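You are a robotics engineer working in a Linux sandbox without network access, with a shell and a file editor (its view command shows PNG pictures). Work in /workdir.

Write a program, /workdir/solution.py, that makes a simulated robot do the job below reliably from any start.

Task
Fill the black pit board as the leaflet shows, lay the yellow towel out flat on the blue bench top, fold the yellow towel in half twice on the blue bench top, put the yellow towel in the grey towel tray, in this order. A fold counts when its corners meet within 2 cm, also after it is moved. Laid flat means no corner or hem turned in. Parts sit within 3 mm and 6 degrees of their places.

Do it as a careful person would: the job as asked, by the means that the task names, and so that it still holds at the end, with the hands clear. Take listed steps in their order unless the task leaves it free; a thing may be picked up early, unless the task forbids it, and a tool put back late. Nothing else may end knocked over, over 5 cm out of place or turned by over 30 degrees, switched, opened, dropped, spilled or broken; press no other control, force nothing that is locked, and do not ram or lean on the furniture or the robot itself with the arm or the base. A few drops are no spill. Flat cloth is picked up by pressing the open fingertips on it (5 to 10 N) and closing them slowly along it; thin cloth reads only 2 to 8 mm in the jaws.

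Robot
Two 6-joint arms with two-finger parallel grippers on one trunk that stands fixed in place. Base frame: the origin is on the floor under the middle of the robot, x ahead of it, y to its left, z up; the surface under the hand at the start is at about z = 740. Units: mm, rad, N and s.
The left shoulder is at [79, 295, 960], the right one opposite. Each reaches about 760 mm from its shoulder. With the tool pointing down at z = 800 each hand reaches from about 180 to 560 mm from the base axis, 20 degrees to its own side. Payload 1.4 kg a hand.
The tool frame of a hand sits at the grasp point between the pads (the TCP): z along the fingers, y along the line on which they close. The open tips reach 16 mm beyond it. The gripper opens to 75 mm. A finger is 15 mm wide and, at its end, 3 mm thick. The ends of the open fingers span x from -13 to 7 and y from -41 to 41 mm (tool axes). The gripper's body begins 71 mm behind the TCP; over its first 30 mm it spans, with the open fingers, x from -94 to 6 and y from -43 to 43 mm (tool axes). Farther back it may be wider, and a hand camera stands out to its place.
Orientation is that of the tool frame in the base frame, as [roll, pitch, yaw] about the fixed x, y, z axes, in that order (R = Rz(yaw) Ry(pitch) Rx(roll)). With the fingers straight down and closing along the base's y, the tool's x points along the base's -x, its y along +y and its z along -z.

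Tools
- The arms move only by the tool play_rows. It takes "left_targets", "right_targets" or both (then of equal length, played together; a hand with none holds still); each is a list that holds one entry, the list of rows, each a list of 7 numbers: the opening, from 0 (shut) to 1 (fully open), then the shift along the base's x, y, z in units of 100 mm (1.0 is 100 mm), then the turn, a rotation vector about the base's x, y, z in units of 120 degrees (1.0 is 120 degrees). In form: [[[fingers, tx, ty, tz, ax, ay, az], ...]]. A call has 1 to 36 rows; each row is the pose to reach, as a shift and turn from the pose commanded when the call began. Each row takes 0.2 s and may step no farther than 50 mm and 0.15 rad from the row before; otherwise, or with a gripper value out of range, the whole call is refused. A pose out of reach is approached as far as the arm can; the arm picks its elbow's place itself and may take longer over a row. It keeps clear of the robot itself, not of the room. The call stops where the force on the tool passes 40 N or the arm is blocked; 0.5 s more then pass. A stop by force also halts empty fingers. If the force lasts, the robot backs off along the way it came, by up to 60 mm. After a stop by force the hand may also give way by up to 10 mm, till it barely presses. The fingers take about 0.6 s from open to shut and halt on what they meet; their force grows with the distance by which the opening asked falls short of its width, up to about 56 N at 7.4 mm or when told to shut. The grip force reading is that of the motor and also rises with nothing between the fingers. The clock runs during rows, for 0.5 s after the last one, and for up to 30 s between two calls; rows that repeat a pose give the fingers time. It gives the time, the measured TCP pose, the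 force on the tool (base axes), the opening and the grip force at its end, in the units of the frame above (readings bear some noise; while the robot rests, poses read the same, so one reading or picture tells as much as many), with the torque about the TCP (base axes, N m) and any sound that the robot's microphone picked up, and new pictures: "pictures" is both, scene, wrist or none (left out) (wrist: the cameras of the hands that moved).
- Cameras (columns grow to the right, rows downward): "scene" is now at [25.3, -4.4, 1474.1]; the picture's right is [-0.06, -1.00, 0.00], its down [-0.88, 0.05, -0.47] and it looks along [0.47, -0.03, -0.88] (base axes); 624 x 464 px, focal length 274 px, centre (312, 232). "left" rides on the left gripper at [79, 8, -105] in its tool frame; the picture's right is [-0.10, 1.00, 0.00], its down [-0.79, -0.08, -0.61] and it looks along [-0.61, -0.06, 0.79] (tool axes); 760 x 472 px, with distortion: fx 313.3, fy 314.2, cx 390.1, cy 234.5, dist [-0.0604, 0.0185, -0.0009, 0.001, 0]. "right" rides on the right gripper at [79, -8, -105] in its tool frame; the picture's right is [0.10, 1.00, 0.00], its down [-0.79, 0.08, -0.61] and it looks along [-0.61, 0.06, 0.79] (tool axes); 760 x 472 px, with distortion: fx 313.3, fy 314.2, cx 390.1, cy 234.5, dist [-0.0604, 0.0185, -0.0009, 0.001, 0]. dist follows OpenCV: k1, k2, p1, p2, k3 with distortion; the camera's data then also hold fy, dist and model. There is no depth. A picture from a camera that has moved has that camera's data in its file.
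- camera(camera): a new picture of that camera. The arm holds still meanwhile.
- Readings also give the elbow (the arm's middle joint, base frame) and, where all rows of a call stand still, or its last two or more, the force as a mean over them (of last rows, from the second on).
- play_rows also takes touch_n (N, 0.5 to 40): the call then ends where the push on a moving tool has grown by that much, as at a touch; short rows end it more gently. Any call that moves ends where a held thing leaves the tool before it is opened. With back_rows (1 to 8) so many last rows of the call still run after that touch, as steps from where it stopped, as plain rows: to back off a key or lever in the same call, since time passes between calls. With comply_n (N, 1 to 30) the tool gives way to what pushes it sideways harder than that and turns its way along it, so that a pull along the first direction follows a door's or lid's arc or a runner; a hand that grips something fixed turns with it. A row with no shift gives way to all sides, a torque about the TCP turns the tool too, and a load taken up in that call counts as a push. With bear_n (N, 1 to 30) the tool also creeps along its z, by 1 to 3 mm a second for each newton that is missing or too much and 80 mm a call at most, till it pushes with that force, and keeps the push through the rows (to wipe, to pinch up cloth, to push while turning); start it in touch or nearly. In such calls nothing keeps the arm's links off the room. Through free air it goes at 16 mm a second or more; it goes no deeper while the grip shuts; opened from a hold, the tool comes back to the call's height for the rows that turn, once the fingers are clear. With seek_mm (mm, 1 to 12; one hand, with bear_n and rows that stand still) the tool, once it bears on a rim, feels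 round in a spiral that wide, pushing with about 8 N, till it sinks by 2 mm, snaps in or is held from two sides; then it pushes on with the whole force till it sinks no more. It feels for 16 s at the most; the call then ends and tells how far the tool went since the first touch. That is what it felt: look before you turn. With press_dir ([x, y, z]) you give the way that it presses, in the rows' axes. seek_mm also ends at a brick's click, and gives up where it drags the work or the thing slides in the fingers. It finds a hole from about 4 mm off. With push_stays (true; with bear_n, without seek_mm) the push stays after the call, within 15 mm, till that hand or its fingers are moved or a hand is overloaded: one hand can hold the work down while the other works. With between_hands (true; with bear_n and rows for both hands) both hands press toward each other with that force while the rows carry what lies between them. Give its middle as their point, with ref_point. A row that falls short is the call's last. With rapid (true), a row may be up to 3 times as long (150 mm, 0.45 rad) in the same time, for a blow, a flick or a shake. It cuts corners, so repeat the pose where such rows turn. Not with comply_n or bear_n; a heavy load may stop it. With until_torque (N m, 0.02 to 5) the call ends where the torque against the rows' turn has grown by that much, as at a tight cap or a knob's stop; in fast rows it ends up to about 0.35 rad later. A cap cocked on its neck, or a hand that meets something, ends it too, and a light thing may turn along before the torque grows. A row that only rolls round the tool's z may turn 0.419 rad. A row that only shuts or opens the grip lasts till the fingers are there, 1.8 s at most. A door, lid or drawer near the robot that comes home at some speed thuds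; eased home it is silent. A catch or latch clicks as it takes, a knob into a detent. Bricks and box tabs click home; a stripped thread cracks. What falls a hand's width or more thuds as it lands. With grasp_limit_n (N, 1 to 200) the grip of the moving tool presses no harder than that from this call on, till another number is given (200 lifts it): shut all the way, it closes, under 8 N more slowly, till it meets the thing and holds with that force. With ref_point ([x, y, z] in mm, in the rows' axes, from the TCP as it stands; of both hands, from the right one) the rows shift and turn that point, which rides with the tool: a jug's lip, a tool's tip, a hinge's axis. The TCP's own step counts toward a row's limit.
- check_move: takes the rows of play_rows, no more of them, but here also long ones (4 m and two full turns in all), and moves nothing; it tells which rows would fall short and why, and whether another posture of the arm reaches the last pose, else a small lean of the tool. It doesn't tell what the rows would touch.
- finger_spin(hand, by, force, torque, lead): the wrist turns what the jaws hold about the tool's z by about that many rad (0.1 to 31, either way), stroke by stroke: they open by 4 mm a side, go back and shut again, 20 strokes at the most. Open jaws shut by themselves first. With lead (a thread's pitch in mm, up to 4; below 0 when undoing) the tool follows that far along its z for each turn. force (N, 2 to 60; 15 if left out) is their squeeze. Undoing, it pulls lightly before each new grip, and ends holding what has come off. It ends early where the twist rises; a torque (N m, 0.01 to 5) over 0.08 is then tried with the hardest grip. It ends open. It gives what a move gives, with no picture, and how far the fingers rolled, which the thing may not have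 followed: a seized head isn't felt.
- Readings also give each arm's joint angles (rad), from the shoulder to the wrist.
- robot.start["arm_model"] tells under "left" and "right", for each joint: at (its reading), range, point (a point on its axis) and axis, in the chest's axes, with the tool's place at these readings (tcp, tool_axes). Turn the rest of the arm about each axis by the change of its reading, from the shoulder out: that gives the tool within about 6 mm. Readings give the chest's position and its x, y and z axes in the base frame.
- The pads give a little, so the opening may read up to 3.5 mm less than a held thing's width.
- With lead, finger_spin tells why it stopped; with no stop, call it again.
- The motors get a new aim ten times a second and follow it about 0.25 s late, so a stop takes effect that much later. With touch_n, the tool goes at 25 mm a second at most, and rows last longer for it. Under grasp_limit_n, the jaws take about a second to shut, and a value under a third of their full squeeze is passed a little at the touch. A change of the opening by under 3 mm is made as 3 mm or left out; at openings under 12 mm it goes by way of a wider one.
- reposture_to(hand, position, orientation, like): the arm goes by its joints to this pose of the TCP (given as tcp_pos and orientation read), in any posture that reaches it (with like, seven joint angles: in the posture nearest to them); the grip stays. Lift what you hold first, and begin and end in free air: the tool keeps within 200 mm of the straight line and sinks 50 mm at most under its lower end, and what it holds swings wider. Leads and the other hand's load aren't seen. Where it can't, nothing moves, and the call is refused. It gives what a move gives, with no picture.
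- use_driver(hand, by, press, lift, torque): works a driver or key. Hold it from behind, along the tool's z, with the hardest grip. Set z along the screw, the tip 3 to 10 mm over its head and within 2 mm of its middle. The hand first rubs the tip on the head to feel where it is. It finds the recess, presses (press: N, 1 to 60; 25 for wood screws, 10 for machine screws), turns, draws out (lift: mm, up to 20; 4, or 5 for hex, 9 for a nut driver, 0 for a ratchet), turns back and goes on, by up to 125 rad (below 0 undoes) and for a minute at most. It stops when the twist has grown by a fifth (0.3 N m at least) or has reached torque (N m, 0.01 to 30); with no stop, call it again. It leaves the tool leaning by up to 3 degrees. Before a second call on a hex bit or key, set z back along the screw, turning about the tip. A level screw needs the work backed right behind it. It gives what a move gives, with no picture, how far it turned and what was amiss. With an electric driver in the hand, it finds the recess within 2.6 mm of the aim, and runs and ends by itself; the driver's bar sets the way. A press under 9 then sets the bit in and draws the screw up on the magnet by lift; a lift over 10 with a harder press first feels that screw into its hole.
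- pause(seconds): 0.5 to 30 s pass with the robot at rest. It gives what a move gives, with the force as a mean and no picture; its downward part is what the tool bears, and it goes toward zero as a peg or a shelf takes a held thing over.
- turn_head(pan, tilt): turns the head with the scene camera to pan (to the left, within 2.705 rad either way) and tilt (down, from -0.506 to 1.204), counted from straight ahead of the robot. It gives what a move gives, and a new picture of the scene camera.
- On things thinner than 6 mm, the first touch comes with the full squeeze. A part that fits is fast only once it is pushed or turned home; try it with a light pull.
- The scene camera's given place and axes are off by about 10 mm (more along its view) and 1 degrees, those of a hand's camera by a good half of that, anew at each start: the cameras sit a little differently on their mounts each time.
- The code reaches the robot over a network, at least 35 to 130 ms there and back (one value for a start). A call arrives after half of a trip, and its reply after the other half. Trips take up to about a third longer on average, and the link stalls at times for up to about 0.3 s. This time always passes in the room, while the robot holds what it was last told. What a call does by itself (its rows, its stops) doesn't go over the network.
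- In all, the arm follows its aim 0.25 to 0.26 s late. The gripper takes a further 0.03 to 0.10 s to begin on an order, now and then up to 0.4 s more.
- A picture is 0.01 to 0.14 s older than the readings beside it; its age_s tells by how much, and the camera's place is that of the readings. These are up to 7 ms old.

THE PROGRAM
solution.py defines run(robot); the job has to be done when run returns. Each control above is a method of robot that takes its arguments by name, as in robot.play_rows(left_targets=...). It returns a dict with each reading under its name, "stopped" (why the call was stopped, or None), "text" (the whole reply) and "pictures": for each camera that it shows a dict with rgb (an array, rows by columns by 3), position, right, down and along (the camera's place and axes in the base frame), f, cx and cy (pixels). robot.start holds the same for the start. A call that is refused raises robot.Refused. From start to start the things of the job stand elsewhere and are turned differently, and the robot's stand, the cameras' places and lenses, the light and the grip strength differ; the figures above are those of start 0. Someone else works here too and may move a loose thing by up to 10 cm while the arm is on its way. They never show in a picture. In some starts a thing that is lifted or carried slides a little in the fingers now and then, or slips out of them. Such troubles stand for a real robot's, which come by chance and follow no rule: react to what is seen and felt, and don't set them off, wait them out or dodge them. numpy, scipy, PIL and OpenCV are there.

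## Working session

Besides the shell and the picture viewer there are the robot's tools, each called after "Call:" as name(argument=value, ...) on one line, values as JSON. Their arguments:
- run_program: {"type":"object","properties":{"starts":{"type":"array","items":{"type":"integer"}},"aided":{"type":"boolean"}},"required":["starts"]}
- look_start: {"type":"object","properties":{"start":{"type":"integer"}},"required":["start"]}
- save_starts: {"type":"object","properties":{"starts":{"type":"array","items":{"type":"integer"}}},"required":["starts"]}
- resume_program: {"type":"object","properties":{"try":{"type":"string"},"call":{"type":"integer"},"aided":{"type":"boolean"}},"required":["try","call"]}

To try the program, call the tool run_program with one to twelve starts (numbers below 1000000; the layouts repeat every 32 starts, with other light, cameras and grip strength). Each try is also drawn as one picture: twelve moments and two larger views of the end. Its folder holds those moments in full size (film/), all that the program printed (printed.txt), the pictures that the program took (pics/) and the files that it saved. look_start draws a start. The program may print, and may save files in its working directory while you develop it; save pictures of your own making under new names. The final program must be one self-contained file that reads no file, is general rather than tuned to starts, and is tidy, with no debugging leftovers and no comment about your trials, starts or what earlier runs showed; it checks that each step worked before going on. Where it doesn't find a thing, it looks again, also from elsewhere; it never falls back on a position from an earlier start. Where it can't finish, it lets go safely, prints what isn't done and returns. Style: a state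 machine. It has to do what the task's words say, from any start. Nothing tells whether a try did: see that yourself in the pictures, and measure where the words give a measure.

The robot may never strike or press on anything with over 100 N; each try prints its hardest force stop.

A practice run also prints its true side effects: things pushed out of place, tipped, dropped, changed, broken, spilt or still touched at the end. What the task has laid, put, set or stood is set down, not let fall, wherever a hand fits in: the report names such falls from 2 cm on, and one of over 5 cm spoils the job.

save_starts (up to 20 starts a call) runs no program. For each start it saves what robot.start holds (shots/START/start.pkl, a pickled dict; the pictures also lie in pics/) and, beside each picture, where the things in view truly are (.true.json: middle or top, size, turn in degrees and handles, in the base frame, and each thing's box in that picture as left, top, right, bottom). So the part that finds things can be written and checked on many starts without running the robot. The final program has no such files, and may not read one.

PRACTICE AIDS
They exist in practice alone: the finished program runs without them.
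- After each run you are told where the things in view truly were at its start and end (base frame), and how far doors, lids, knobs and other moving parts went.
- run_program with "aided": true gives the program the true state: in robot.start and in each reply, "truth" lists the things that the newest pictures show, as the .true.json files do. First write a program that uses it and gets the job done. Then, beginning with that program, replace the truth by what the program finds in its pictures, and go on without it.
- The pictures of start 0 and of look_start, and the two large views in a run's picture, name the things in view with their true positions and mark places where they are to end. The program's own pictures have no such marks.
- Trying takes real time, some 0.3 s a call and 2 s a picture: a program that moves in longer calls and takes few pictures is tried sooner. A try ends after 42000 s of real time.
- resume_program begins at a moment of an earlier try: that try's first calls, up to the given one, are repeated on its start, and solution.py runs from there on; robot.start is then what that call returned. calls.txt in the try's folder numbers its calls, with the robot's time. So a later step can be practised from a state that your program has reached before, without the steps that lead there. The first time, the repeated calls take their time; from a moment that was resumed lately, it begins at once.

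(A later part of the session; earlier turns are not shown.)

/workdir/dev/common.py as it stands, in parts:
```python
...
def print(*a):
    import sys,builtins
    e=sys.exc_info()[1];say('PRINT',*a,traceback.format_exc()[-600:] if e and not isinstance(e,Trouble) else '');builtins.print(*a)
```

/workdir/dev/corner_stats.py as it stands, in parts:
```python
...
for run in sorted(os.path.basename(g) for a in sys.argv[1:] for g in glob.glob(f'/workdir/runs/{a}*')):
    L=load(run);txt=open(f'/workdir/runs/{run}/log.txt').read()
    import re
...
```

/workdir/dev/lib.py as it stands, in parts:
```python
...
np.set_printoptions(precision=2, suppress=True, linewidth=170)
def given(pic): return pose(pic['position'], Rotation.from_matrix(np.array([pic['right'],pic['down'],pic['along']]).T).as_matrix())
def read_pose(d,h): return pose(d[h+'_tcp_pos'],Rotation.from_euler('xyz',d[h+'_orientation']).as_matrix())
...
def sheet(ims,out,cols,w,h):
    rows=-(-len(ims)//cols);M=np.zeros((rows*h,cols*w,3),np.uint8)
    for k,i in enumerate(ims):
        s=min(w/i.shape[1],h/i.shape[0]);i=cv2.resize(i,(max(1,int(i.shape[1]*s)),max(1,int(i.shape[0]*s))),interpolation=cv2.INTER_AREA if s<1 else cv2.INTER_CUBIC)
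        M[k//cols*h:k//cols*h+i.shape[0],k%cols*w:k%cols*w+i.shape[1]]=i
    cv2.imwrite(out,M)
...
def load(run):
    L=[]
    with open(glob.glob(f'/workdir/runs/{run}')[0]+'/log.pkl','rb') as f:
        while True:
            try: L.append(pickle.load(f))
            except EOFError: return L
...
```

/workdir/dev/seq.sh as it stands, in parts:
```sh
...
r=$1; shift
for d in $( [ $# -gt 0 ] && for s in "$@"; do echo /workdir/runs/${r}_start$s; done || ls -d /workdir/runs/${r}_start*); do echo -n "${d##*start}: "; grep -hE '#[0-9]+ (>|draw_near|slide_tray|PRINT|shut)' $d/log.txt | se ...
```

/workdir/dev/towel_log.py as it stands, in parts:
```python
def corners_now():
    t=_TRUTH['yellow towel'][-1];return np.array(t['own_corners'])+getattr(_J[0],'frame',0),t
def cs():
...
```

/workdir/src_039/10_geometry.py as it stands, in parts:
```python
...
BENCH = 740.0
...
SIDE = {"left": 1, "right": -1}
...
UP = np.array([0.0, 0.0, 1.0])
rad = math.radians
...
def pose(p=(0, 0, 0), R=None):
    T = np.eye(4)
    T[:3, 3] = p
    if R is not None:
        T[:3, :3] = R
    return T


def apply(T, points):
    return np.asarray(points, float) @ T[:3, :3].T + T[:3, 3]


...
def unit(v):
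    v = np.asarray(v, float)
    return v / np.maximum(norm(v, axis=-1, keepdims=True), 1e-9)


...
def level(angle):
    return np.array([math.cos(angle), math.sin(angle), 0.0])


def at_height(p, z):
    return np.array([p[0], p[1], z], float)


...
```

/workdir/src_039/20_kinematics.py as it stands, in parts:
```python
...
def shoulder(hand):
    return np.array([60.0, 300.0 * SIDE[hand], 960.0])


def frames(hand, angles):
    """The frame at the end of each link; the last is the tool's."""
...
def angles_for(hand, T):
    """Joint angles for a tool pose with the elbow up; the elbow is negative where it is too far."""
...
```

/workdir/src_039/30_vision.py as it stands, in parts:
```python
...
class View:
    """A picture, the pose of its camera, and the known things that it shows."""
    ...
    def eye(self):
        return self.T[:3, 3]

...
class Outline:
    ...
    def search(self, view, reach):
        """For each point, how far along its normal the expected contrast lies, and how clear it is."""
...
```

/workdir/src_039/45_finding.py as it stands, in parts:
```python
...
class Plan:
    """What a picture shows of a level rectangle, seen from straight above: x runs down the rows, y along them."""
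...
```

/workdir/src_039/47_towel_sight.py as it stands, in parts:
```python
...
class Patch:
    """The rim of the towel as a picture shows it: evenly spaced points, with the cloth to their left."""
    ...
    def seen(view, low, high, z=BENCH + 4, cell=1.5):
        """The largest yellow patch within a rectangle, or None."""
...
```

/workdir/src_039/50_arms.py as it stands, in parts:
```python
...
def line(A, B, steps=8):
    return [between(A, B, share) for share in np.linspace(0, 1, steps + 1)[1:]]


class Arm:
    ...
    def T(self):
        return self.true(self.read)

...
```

View /workdir/tmp/a.png

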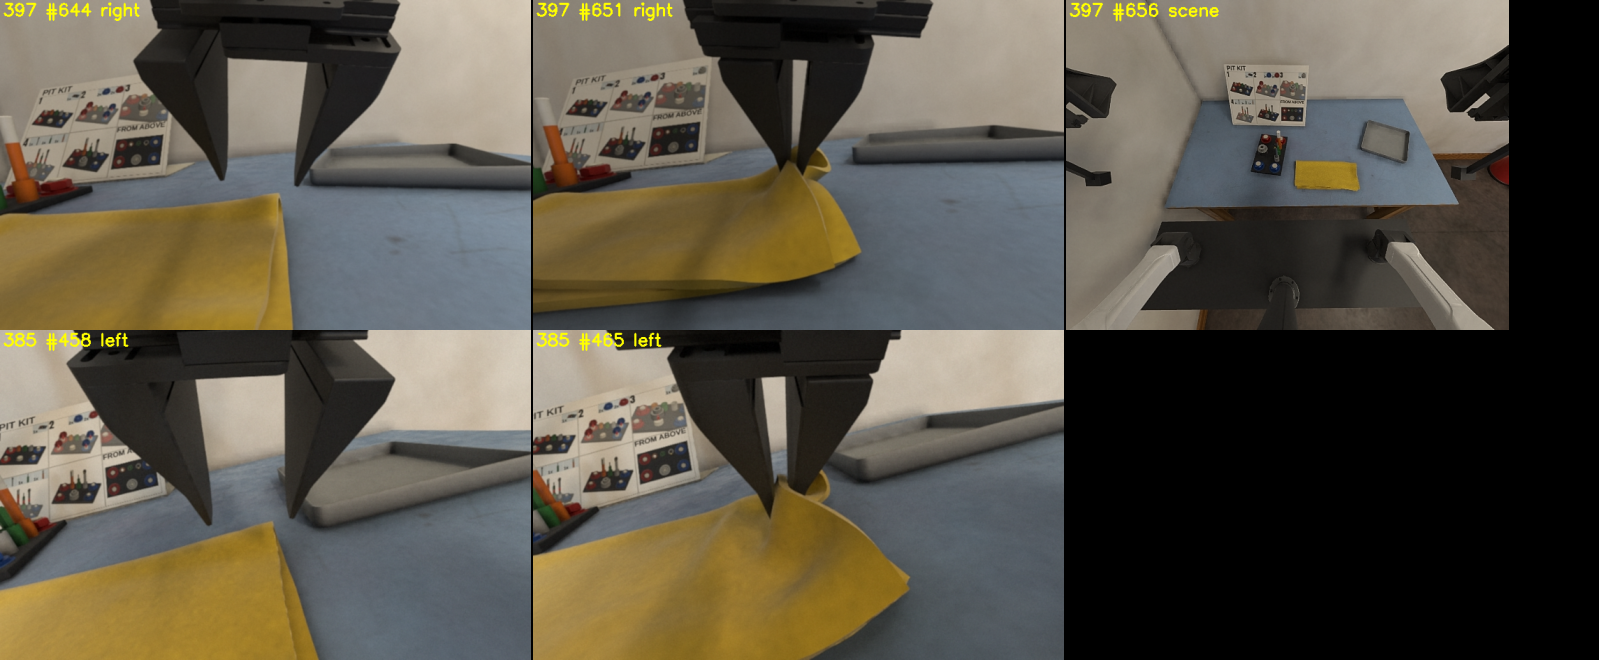

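```bash
cd /workdir; cat src/20_kinematics.py; cat > tmp/t29.py <<'P'
exec(open('/workdir/dev/lib.py').read())
import glob,pickle
rows=[]
for d in sorted(glob.glob('/workdir/runs/039_start*')):
    run=d.split('/')[-1];L=load(run)
    for n,(c,k,r,st) in enumerate(L):
        if c=='play_rows' and k.get('bear_n')==5 and L[n+1][1].get('bear_n')==5 and L[n+2][1].get('bear_n')==5:
            for h in SIDE:
                if h+'_targets' in k:
                    Ts=[L[m][3][h]['T'] for m in range(n-1,n+4)];tips=[apply(T,[0,0,16.2]) for T in Ts]
                    sw=np.array(L[n+1][1][h+'_targets'][0][-1][1:4])*100;op=k[h+'_targets'][0][0][0]*75
                    F=[L[m][2][h+'_ft_force'] for m in range(n-1,n+3)]
                    rows.append(dict(run=run,n=n,h=h,Ts=Ts,tips=tips,sw=sw,op=op,F=np.array(F),two=all(x+'_targets' in k for x in SIDE),w=L[n+2][3][h]['width'],text=[L[m][2]['text'] for m in range(n,n+3)],t=[L[m][2]['time'] for m in range(n-1,n+3)]))
    del L
pickle.dump(rows,open('/workdir/tmp/pinches.pkl','wb'));print(len(rows));print(rows[5]['text'][1][:700])
P
timeout 550 python tmp/t29.py
```

```text
# ---------------------------------------------------------------- arm kinematics

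UPPER_ARM, FOREARM, BEND = 264.0, math.hypot(60, 245), math.atan2(60, 245)
LINKS = np.array([[20, 0, 0], [0, 0, 264], [-60, 0, 245], [0, 0, 74.1], [0, 0, 0], [44, 0, 166.3]], float)
LOWEST = np.array([-1.9, -1.536, 0.3, -1.536, -1.536, -2.059])
HIGHEST = np.array([1.9, 2.059, 3.054, 1.536, 1.536, 2.059])


def shoulder(hand):
    return np.array([60.0, 300.0 * SIDE[hand], 960.0])


def frames(hand, angles):
    """The frame at the end of each link; the last is the tool's."""
    T, result = pose(shoulder(hand)), []
    for turn, angle, link in zip((rz, ry, ry, ry, rx, rz), angles, LINKS):
        T = T @ pose(R=turn(angle)) @ pose(link)
        result.append(T)
    return result


def angles_for(hand, T):
    """Joint angles for a tool pose with the elbow up; the elbow is negative where it is too far."""
    wrist = apply(T, -LINKS[5]) - shoulder(hand)
    swing = bearing(wrist)
    M = rz(-swing) @ T[:3, :3]
    pitch = wrap(math.atan2(M[0, 2], M[2, 2]) - math.pi) + math.pi
    out = math.hypot(*wrist[:2]) - 20 - LINKS[3, 2] * math.sin(pitch)
    up = wrist[2] - LINKS[3, 2] * math.cos(pitch)
    cosine = (out**2 + up**2 - UPPER_ARM**2 - FOREARM**2) / (2 * UPPER_ARM * FOREARM)
    fold = math.acos(max(cosine, -1)) if cosine <= 1 else 0.0
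    lift = math.atan2(out, up) - math.atan2(FOREARM * math.sin(fold), UPPER_ARM + FOREARM * math.cos(fold))
    elbow = fold + BEND if cosine <= 1 else 1 - cosine
    yaw = math.asin(min(1, max(-1, -M[1, 2])))
    return np.array([swing, lift, elbow, pitch - lift - fold - BEND, yaw, math.atan2(M[1, 0], M[1, 1])])


def weight_torques(angles):
    """The torque of the arm's own weight on the shoulder, the elbow and the wrist (N m)."""
    upper, fore, hand = np.cumsum(angles[1:4])
    wrist = (1.0 + 0.49 * math.cos(angles[4])) * math.sin(hand)
    elbow = wrist + 5.2 * math.sin(fore - BEND)
    return np.array([elbow + 8.5 * math.sin(upper), elbow, wrist])
177
time: 464.7
left_tcp_pos: [319.4, 126.1, 757.2]
left_orientation: [2.976, 0.269, 1.309]
left_ft_force: [-0.3, -0.8, 1.7]
left_torque: [0.01, 0.03, 0.02]
left_gripper_width: 7.3
left_finger_force: 0.9
left_joint angles: [0.618, 0.393, 0.0, 2.368, 0.127, 1.381, -1.169]
left_elbow: [159.1, 230.0, 1203.8]
right_tcp_pos: [263.7, -141.8, 756.9]
right_orientation: [-3.018, -0.021, -1.77]
right_ft_force: [-0.8, 0.3, 4.2]
right_torque: [-0.01, 0.0, 0.0]
right_gripper_width: 7.7
right_finger_force: 0.0
right_joint angles: [0.826, 0.44, 0.0, 2.313, 0.344, 1.688, -0.552]
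right_elbow: [150.1, -203.0, 1198.9]
left joints allow a turn about the tool's z of: [0.873, -3.491]
right joints allow a turn about t
```

```bash
cd /workdir; cat > tmp/t30.py <<'P'
exec(open('/workdir/dev/lib.py').read())
import pickle
R=pickle.load(open('/workdir/tmp/pinches.pkl','rb'))
def comp(h,T,K):
    q=angles_for(h,T);tip=lambda q:apply(frames(h,q)[-1],[0,0,16.2]);J=np.array([(tip(q+1e-4*e)-tip(q))/1e-4 for e in np.eye(6)]).T/1000
    return (J/K)@J[2]*1000
K=np.array([80,80,80,10,10,10.])
X=[];Y=[]
for i,r in enumerate(R):
    t=r['tips'];h=r['h'];rad_=unit(at_height(t[0]-shoulder(h),0));T=r['Ts'][0]
    # planned tips motion in the sweep
    d1=t[1]-t[0];d2=t[2]-t[1]-r['sw'];d3=t[3]-t[2];c=comp(h,T,K);tot=d1+d2+d3
    X.append(c[:2]);Y.append(tot[:2])
    if (not r['two'] and i%2==0) or i%14==0: print(r['run'][-3:],r['n'],h[0],'2' if r['two'] else '1','op%d'%r['op'],'tilt %3d'%math.degrees(math.asin(T[:3,2]@rad_)),'c %.1f %.1f'%(c@rad_,c[2]),'radial %3.0f %3.0f %3.0f'%(d1@rad_,d2@rad_,d3@rad_),'tang %3.0f'%(tot@np.cross(UP,rad_)),'z %.0f'%(t[3][2]-740),'F',r['F'][:,2].round(),np.diff(r['t']).round(1),r['w'])
X=np.array(X);Y=np.array(Y);a=(X*Y).sum()/(X*X).sum();print(a,(Y-a*X).std(0),Y.std(0))
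P
python tmp/t30.py
```

```text
384 313 l 2 op44 tilt  26 c 4.5 4.4 radial   4   5   2 tang  -2 z 10 F [0. 4. 2. 5.] [1.6 2.4 3. ] 3.9
384 457 l 2 op44 tilt  18 c 3.5 1.9 radial   1   6   5 tang  -2 z 10 F [ 1. 10.  5.  6.] [1.7 2.  1.3] 4.8
385 371 r 1 op44 tilt  25 c 4.6 4.8 radial   2   6   2 tang   2 z 6 F [1. 4. 1. 4.] [1.7 2.5 2.2] 1.7
385 401 l 1 op44 tilt  13 c 3.2 2.1 radial   1   4   2 tang  -1 z 5 F [0. 6. 2. 6.] [1.6 2.5 1.3] 3.6
385 476 r 1 op56 tilt  27 c 5.0 4.9 radial   1  12  11 tang   2 z 14 F [-0.  4. -1.  5.] [1.6 2.2 3.7] 8.9
386 398 r 1 op44 tilt  32 c 4.4 3.5 radial   0  13   1 tang  -2 z 5 F [2. 1. 4. 6.] [1.6 2.  1.3] 4.8
386 426 r 1 op44 tilt  21 c 3.4 2.8 radial   1  15   3 tang  -4 z 7 F [-1.  2.  0.  4.] [1.6 2.  1.8] 4.6
386 466 r 1 op56 tilt  24 c 3.5 3.0 radial   1   8   1 tang   8 z 9 F [0. 1. 3. 5.] [1.6 2.1 1.2] 8.7
390 442 l 2 op44 tilt  19 c 3.6 1.9 radial  -0   3   4 tang  -2 z 2 F [1. 7. 4. 7.] [1.6 2.5 5.6] 3.9
390 582 l 2 op44 tilt  21 c 3.7 2.0 radial   1   2   7 tang  -2 z 2 F [0. 6. 2. 7.] [1.6 2.5 5.6] 4.4
391 367 l 1 op44 tilt  20 c 3.5 5.6 radial   0  12   1 tang  -2 z 11 F [1. 2. 4. 6.] [1.6 2.2 5.5] 6.2
394 476 l 2 op44 tilt  17 c 3.3 3.0 radial   1   3   1 tang  -3 z 5 F [1. 5. 4. 5.] [1.7 2.5 1.7] 3.8
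394 498 r 1 op44 tilt  33 c 4.5 3.1 radial   1  12   1 tang  -3 z 10 F [0. 8. 4. 5.] [1.6 2.6 1. ] 4.2
394 538 r 1 op56 tilt  37 c 5.0 3.8 radial   1  14   3 tang   8 z 16 F [-0.  8.  2.  6.] [1.7 2.1 1.7] 9.1
397 646 r 1 op44 tilt  40 c 4.9 3.7 radial   2  12   3 tang  -1 z 13 F [ 2. 12.  3.  5.] [1.6 2.  1.1] 4.3
397 674 r 1 op44 tilt  33 c 4.5 3.1 radial   1  13   2 tang   0 z 11 F [ 1. 10.  3.  6.] [1.5 2.7 1.2] 4.5
397 702 r 1 op44 tilt  32 c 4.4 3.1 radial   3  13   0 tang  -1 z 11 F [0. 9. 5. 5.] [1.6 2.  0.9] 4.4
400 390 r 1 op44 tilt  33 c 4.6 3.5 radial   1  12   3 tang  -2 z 8 F [2. 5. 4. 5.] [1.7 2.1 1.4] 4.2
400 418 r 1 op44 tilt  31 c 4.4 3.5 radial   3  18   4 tang  -4 z 9 F [0. 5. 0. 4.] [1.6 2.6 1.6] 4.5
400 434 r 2 op44 tilt  12 c 3.2 2.2 radial   2   7   2 tang   3 z 8 F [1. 6. 2. 6.] [1.6 2.3 5.6] 6.6
400 466 r 1 op44 tilt  33 c 4.6 3.5 radial   2  13   2 tang  -3 z 7 F [1. 5. 4. 6.] [1.6 2.1 1.2] 4.5
401 115 r 1 op44 tilt  16 c 2.9 2.3 radial   1   5   0 tang   4 z 7 F [0. 5. 4. 6.] [1.6 2.5 1.2] 0.0
401 464 r 2 op44 tilt  14 c 3.0 1.5 radial   2   4   0 tang   3 z 10 F [ 1. 10.  7.  6.] [1.6 2.  5.6] 8.3
404 338 r 2 op44 tilt  22 c 4.1 2.7 radial   1   8   4 tang   2 z 11 F [-0.  4.  1.  6.] [1.6 2.4 2. ] 4.7
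404 478 r 2 op44 tilt  22 c 4.0 2.7 radial   1   6   2 tang   1 z 11 F [1. 8. 6. 6.] [1.5 2.2 1.2] 4.7
409 403 r 1 op56 tilt  21 c 4.0 4.0 radial   2  11   1 tang   5 z 7 F [-0.  2.  1.  4.] [1.6 2.1 1.8] 8.6
411 214 l 1 op44 tilt  16 c 3.3 2.5 radial   1   4   1 tang   1 z 7 F [0. 4. 4. 5.] [1.6 2.  1.2] 6.4
411 250 l 1 op44 tilt  25 c 4.2 3.1 radial   4   4   1 tang   3 z 5 F [0. 2. 4. 4.] [1.6 2.  1.2] 3.3
411 438 l 1 op44 tilt  12 c 2.8 3.9 radial   3   9  -1 tang   2 z 8 F [1. 2. 4. 7.] [1.6 2.1 5.6] 4.2
411 555 r 2 op44 tilt  26 c 4.5 4.0 radial   0   8   4 tang   2 z 10 F [-1.  4.  2.  5.] [1.6 2.6 2. ] 8.2
3.0168689938472824 [3.87 3.43] [5.69 8.22]
```

```bash
cd /workdir; cat > dev/states.py <<'P'
"""states.py cols run[:first-last] ...: top views of the towel at each see_towel, with true corners and pinches"""
exec(open('/workdir/dev/lib.py').read())
import re,ast
ims=[];cols=int(sys.argv[1])
for a in sys.argv[2:]:
    run,_,rng=a.partition(':');L=load(run);lines=open(f'/workdir/runs/{run}/log.txt').read().split('\n');S=[]
    for i,l in enumerate(lines):
        m=re.search(r'#(\d+) >(\w+) area (\S+)',l)
        if m:
            nxt=list(itertools.takewhile(lambda x:' >' not in x,lines[i+1:]));P=[re.findall(r"\('([lr])', \[(-?\d+), (-?\d+)\], '(-?\d+)/",x) for x in nxt if ' shut ' in x]
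            S.append((int(m[1]),m[2],m[3],P[0] if P else []))
    if rng: lo,hi=map(int,rng.split('-'));S=S[lo:hi+1]
    for n,st,ar,P in S:
        while 'scene' not in L[n-1][2].get('pictures',{}): n-=1
        r=L[n-1][2];p=r['pictures']['scene'];v=View(p,pose(p['position'],Rotation.from_matrix(np.array([p['right'],p['down'],p['along']]).T).as_matrix()))
        pt=Patch.seen(v,np.array([150,-700]),np.array([900,700]));c=pt.middle;pl=Plan(v,c-225,c+225,BENCH+4,1.125)
        im=cv2.remap(p['rgb'],pl.uv[...,0].astype(np.float32),pl.uv[...,1].astype(np.float32),cv2.INTER_CUBIC)[::-1,::-1,::-1].copy();im=cv2.convertScaleAbs(im,alpha=1.25)
        t=[t for t in r.get('truth',[]) if 'own_corners' in t];d=np.zeros(2)
        px=lambda q:tuple(int(x) for x in (len(im)-1-(np.array(q[:2],float)+d-pl.low)/1.125)[::-1])
        if t:
            d=c[:2]-np.array(t[0]['centre'][:2]) if False else d
            for k,q in enumerate(t[0]['own_corners']): cv2.circle(im,px(q),4,(0,0,255),1);cv2.putText(im,'%d:%d'%(k,q[2]-740),(px(q)[0]+5,px(q)[1]-4),0,.5,(0,0,200),1)
        for h,x,y,hd in P:
            q=np.array([int(x),int(y),0.]);e=level(rad(int(hd)+90))*20;cv2.line(im,px(q-e),px(q+e),(255,0,0),1);cv2.putText(im,h,px(q),0,.6,(255,255,255),1)
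        cv2.putText(im,f'{run[-3:]} #{n} {st} {ar}',(3,16),0,.55,(0,255,255),1);ims.append(im)
    del L
W=1600//cols;sheet(ims,'/workdir/tmp/a.png',cols,W,W);print(len(ims))
P
python dev/states.py 5 039_start390:0-4 039_start404:0-4 039_start411:1-5 038_start372:0-4
```

```text
20
```

View /workdir/tmp/a.png

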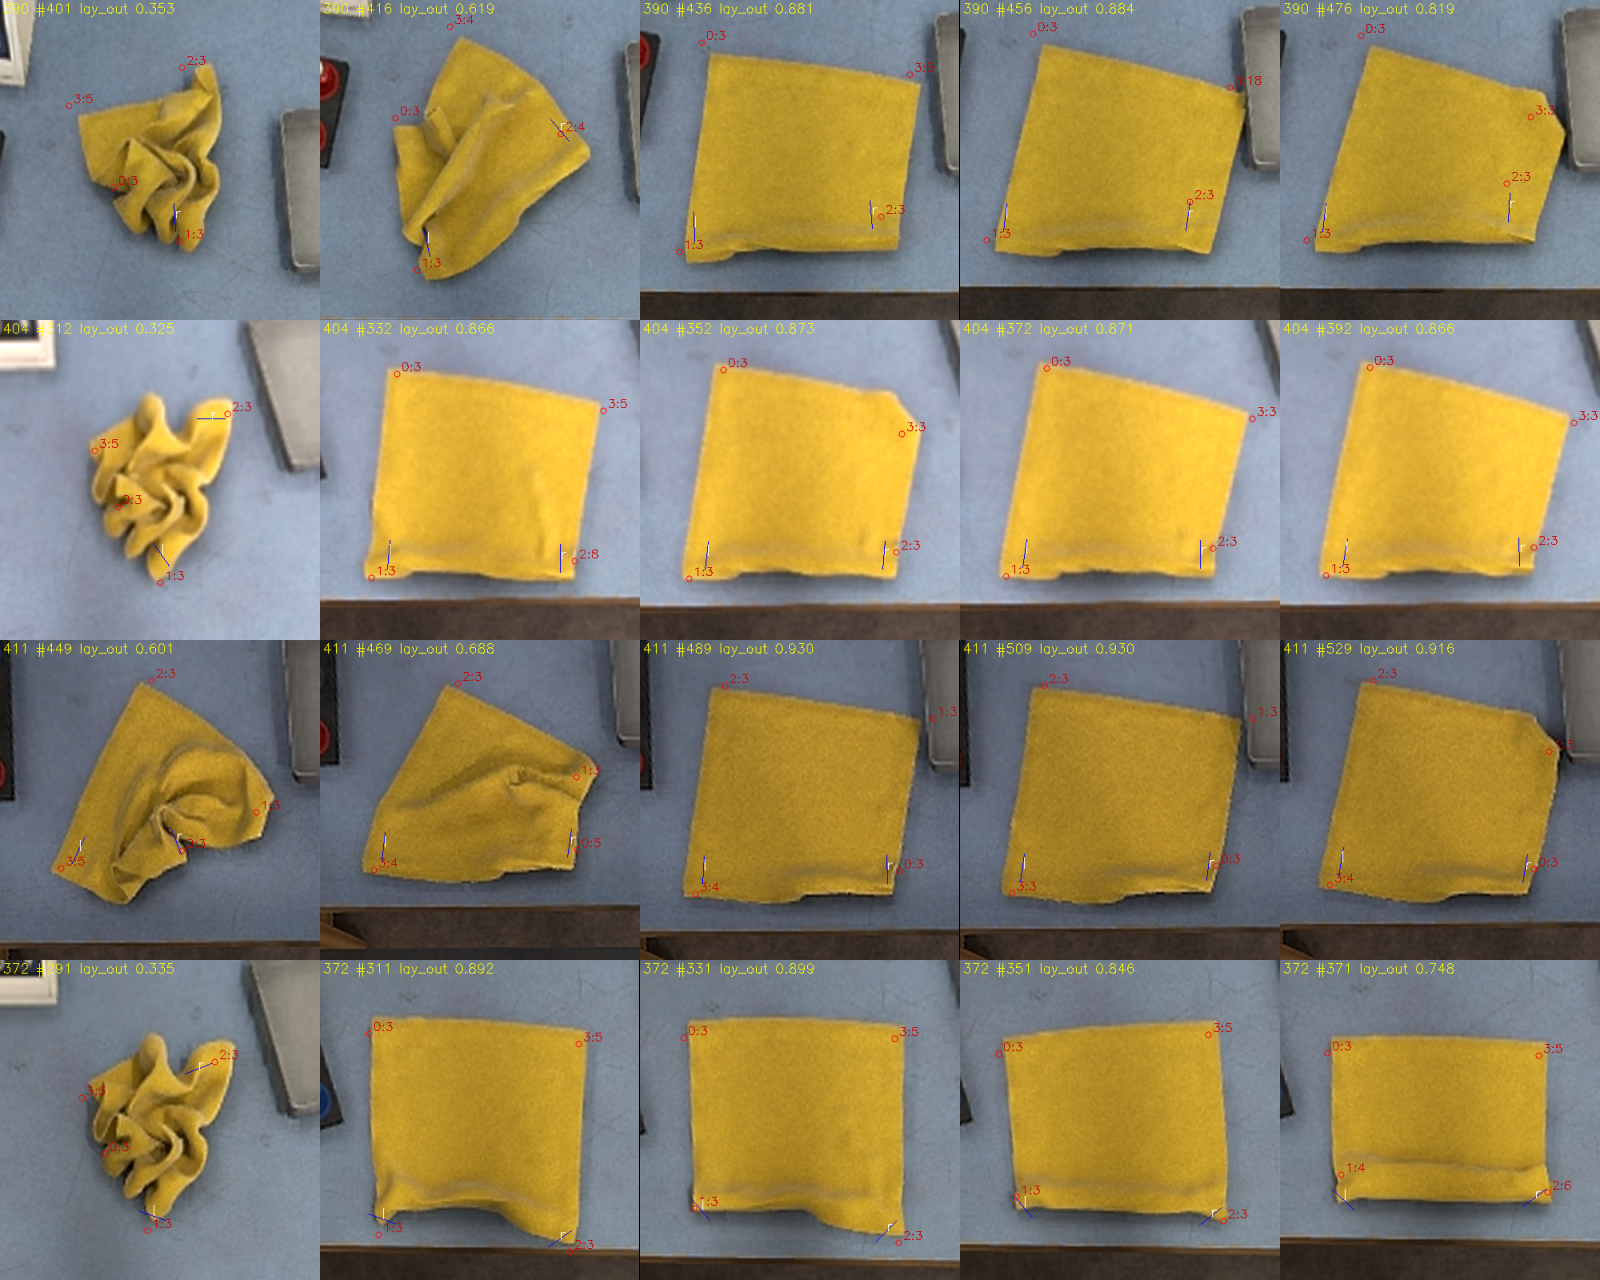

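```bash
cd /workdir; c() { sed 's/np.float64//g; s/, /,/g; s/array//g' | sed -E 's/^[ 0-9.]+#//; s/ +/ /g'; }; grep -A12 '#558 >' runs/039_start401/log.txt | c | cut -c1-230; for s in 385 391 409 394 386; do grep -hE '^.*(shut END|lifted|>stow)' runs/039_start$s/log.txt | grep -A2 'shut END' | tail -3 | sed -E 's/.*(pairs|at) (\[[^]]*\]).*/\2/' | paste -s; done; for s in 386 390 411 397; do echo == $s; grep -hE -B3 'PRINT Setback: (the arm|a pose)' runs/039_start$s/log.txt | c | cut -c1-200; done; python dev/states.py 5 039_start391:2-3 039_start409:2-3 038_start377:3-3 039_start384:2-2 039_start394:2-2 039_start401:8-10
```

```text
558 >fold area 0.995 sides [294 294 295 298] flaw 7 q01 [[300,-10],[298,-304]] | open 1.00 [[594,-11,3],[298,-11,5],[296,-304,3],[591,-308,5]]
558 see_corners ([[298.0,-10.0],[297.0,-305.0]],'guess',[[300.0,-10.0],[298.0,-304.0]])
561 displacement ('l',([-2.5,-7.5]),0.0)
562 displacement ('r',([-0. ,-2.5]),0.01)
567 shut HEM [('l',[329,-31],'-90/15/9','-90/15/27','miss',[1,0,3],[1,-4,-2],3.7),('r',[328,-297],'-90/15/9','-90/15/27','miss',[0,-1,1],[4,0,-4],3.7)] was [[594,-11,3],[298,-11,5],[296,-304,3],[591,-308,5]]
568 lifted [3.7,3.7] [[587,-10,3],[327,-10,25],[325,-303,31],[586,-307,5]]
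572 carry ([('l',[291,-30,299],([-0.,-1.,-1.]),3.7),('r',[289,-296,299],([-2., 0.,-2.]),3.7)],'[[304,-15,24],[287,-15,293],[288,-303,298],[306,-311,30]]')
574 carry ([('l',[461,-31,139],([-2., 1., 1.]),3.7),('r',[459,-297,139],([-4., 0., 1.]),3.7)],'[[333,-14,3],[456,-15,138],[458,-301,140],[344,-303,3]]')
575 see_corners ([[314.0,-11.0],[318.0,-309.0]],'guess',[[337.0,-9.0],[335.0,-305.0]])
577 carry ([('l',[346,-24,17],([ 2.,-1., 4.]),3.7),('r',[340,-292,17],([ 1.,-0., 1.]),3.7)],'pairs [333,-14,3]+[16,8,14] [343,-302,3]+[-5,3,11]')
578 letgo [('l',[346,-25,17],3.7),('r',[341,-292,17],3.7)] pairs [333,-14,3]+[15,9,10] [343,-302,2]+[-5,4,12]
582 >give_up area 0.460 sides [303 131 303 136] flaw 9 q01 [[310,-5],[314,-308]] | open 0.48 pairs [329,-13,3]+[-5,9,17] [339,-302,3]+[-26,5,15]
584 PRINT Not done: the towel is not folded twice; the towel is not in the tray,or the tray is not back in its place. 
[315, 200, 3]	[315, 188, 3]	[310,187,3]
[330, 128, 4]	[328, 115, 4]	[326,118,3]
[341, 162, 3]	[334, 143, 3]	[334,144,3]
[329, -52, 5]	[329, -55, 5]	[326,-54,4]
[334, -89, 4]	[335, -98, 4]	[330,-100,3]
== 386
50 stop: stopped in row 9 (left hand): the held thing left the tool; the commanded pose is now the measured one
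50 seat TROUBLE the arm was stopped on its way
50 seat_part TROUBLE the arm was stopped on its way
50 PRINT Setback: the arm was stopped on its way. 
--
185 stop: stopped in row 11 (right hand): the held thing left the tool; the commanded pose is now the measured one
185 hand_over TROUBLE the arm was stopped on its way
185 seat_part TROUBLE the arm was stopped on its way
185 PRINT Setback: the arm was stopped on its way. 
== 390
182 pick l w43.9 hold [-5. 0. -3.4] tilt 164.9
186 hand_over TROUBLE the arm was stopped on its way
186 set_upright TROUBLE the arm was stopped on its way
186 PRINT Setback: the arm was stopped on its way. 
== 411
122 locate ('blue wheel nut',(([304.,468.,752.]),(1.0)),[308.0,467.0,750.0])
125 pick TROUBLE the arm met something
125 seat_part TROUBLE the arm met something
125 PRINT Setback: the arm met something. 
== 397
172 pick r w31.5 hold [ 8.7 0. 45.3] tilt -15.0
175 hand_over TROUBLE a pose is out of reach
175 set_upright TROUBLE a pose is out of reach
175 PRINT Setback: a pose is out of reach. 
10
```

View /workdir/tmp/a.png

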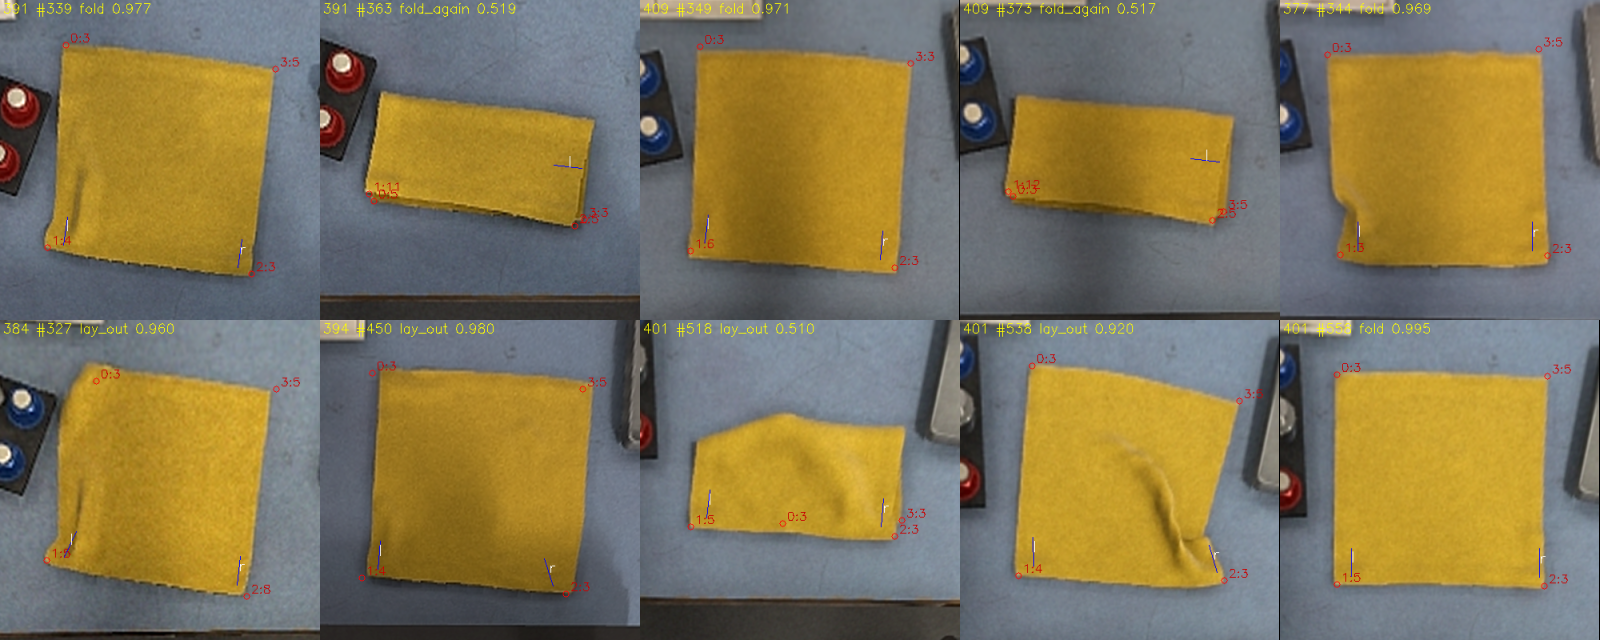

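```bash
cd /workdir; ls; wc -l src/*
```

```text
dev
pics
runs
shots
solution.py
src
src_038
src_039
start0
tmp
   109 src/10_geometry.py
    43 src/20_kinematics.py
   257 src/30_vision.py
   204 src/40_models.py
   251 src/45_finding.py
   115 src/47_towel_sight.py
   257 src/50_arms.py
   229 src/60_moving.py
   458 src/70_parts.py
   232 src/75_strokes.py
   321 src/80_towel.py
   213 src/90_job.py
  2689 total
```

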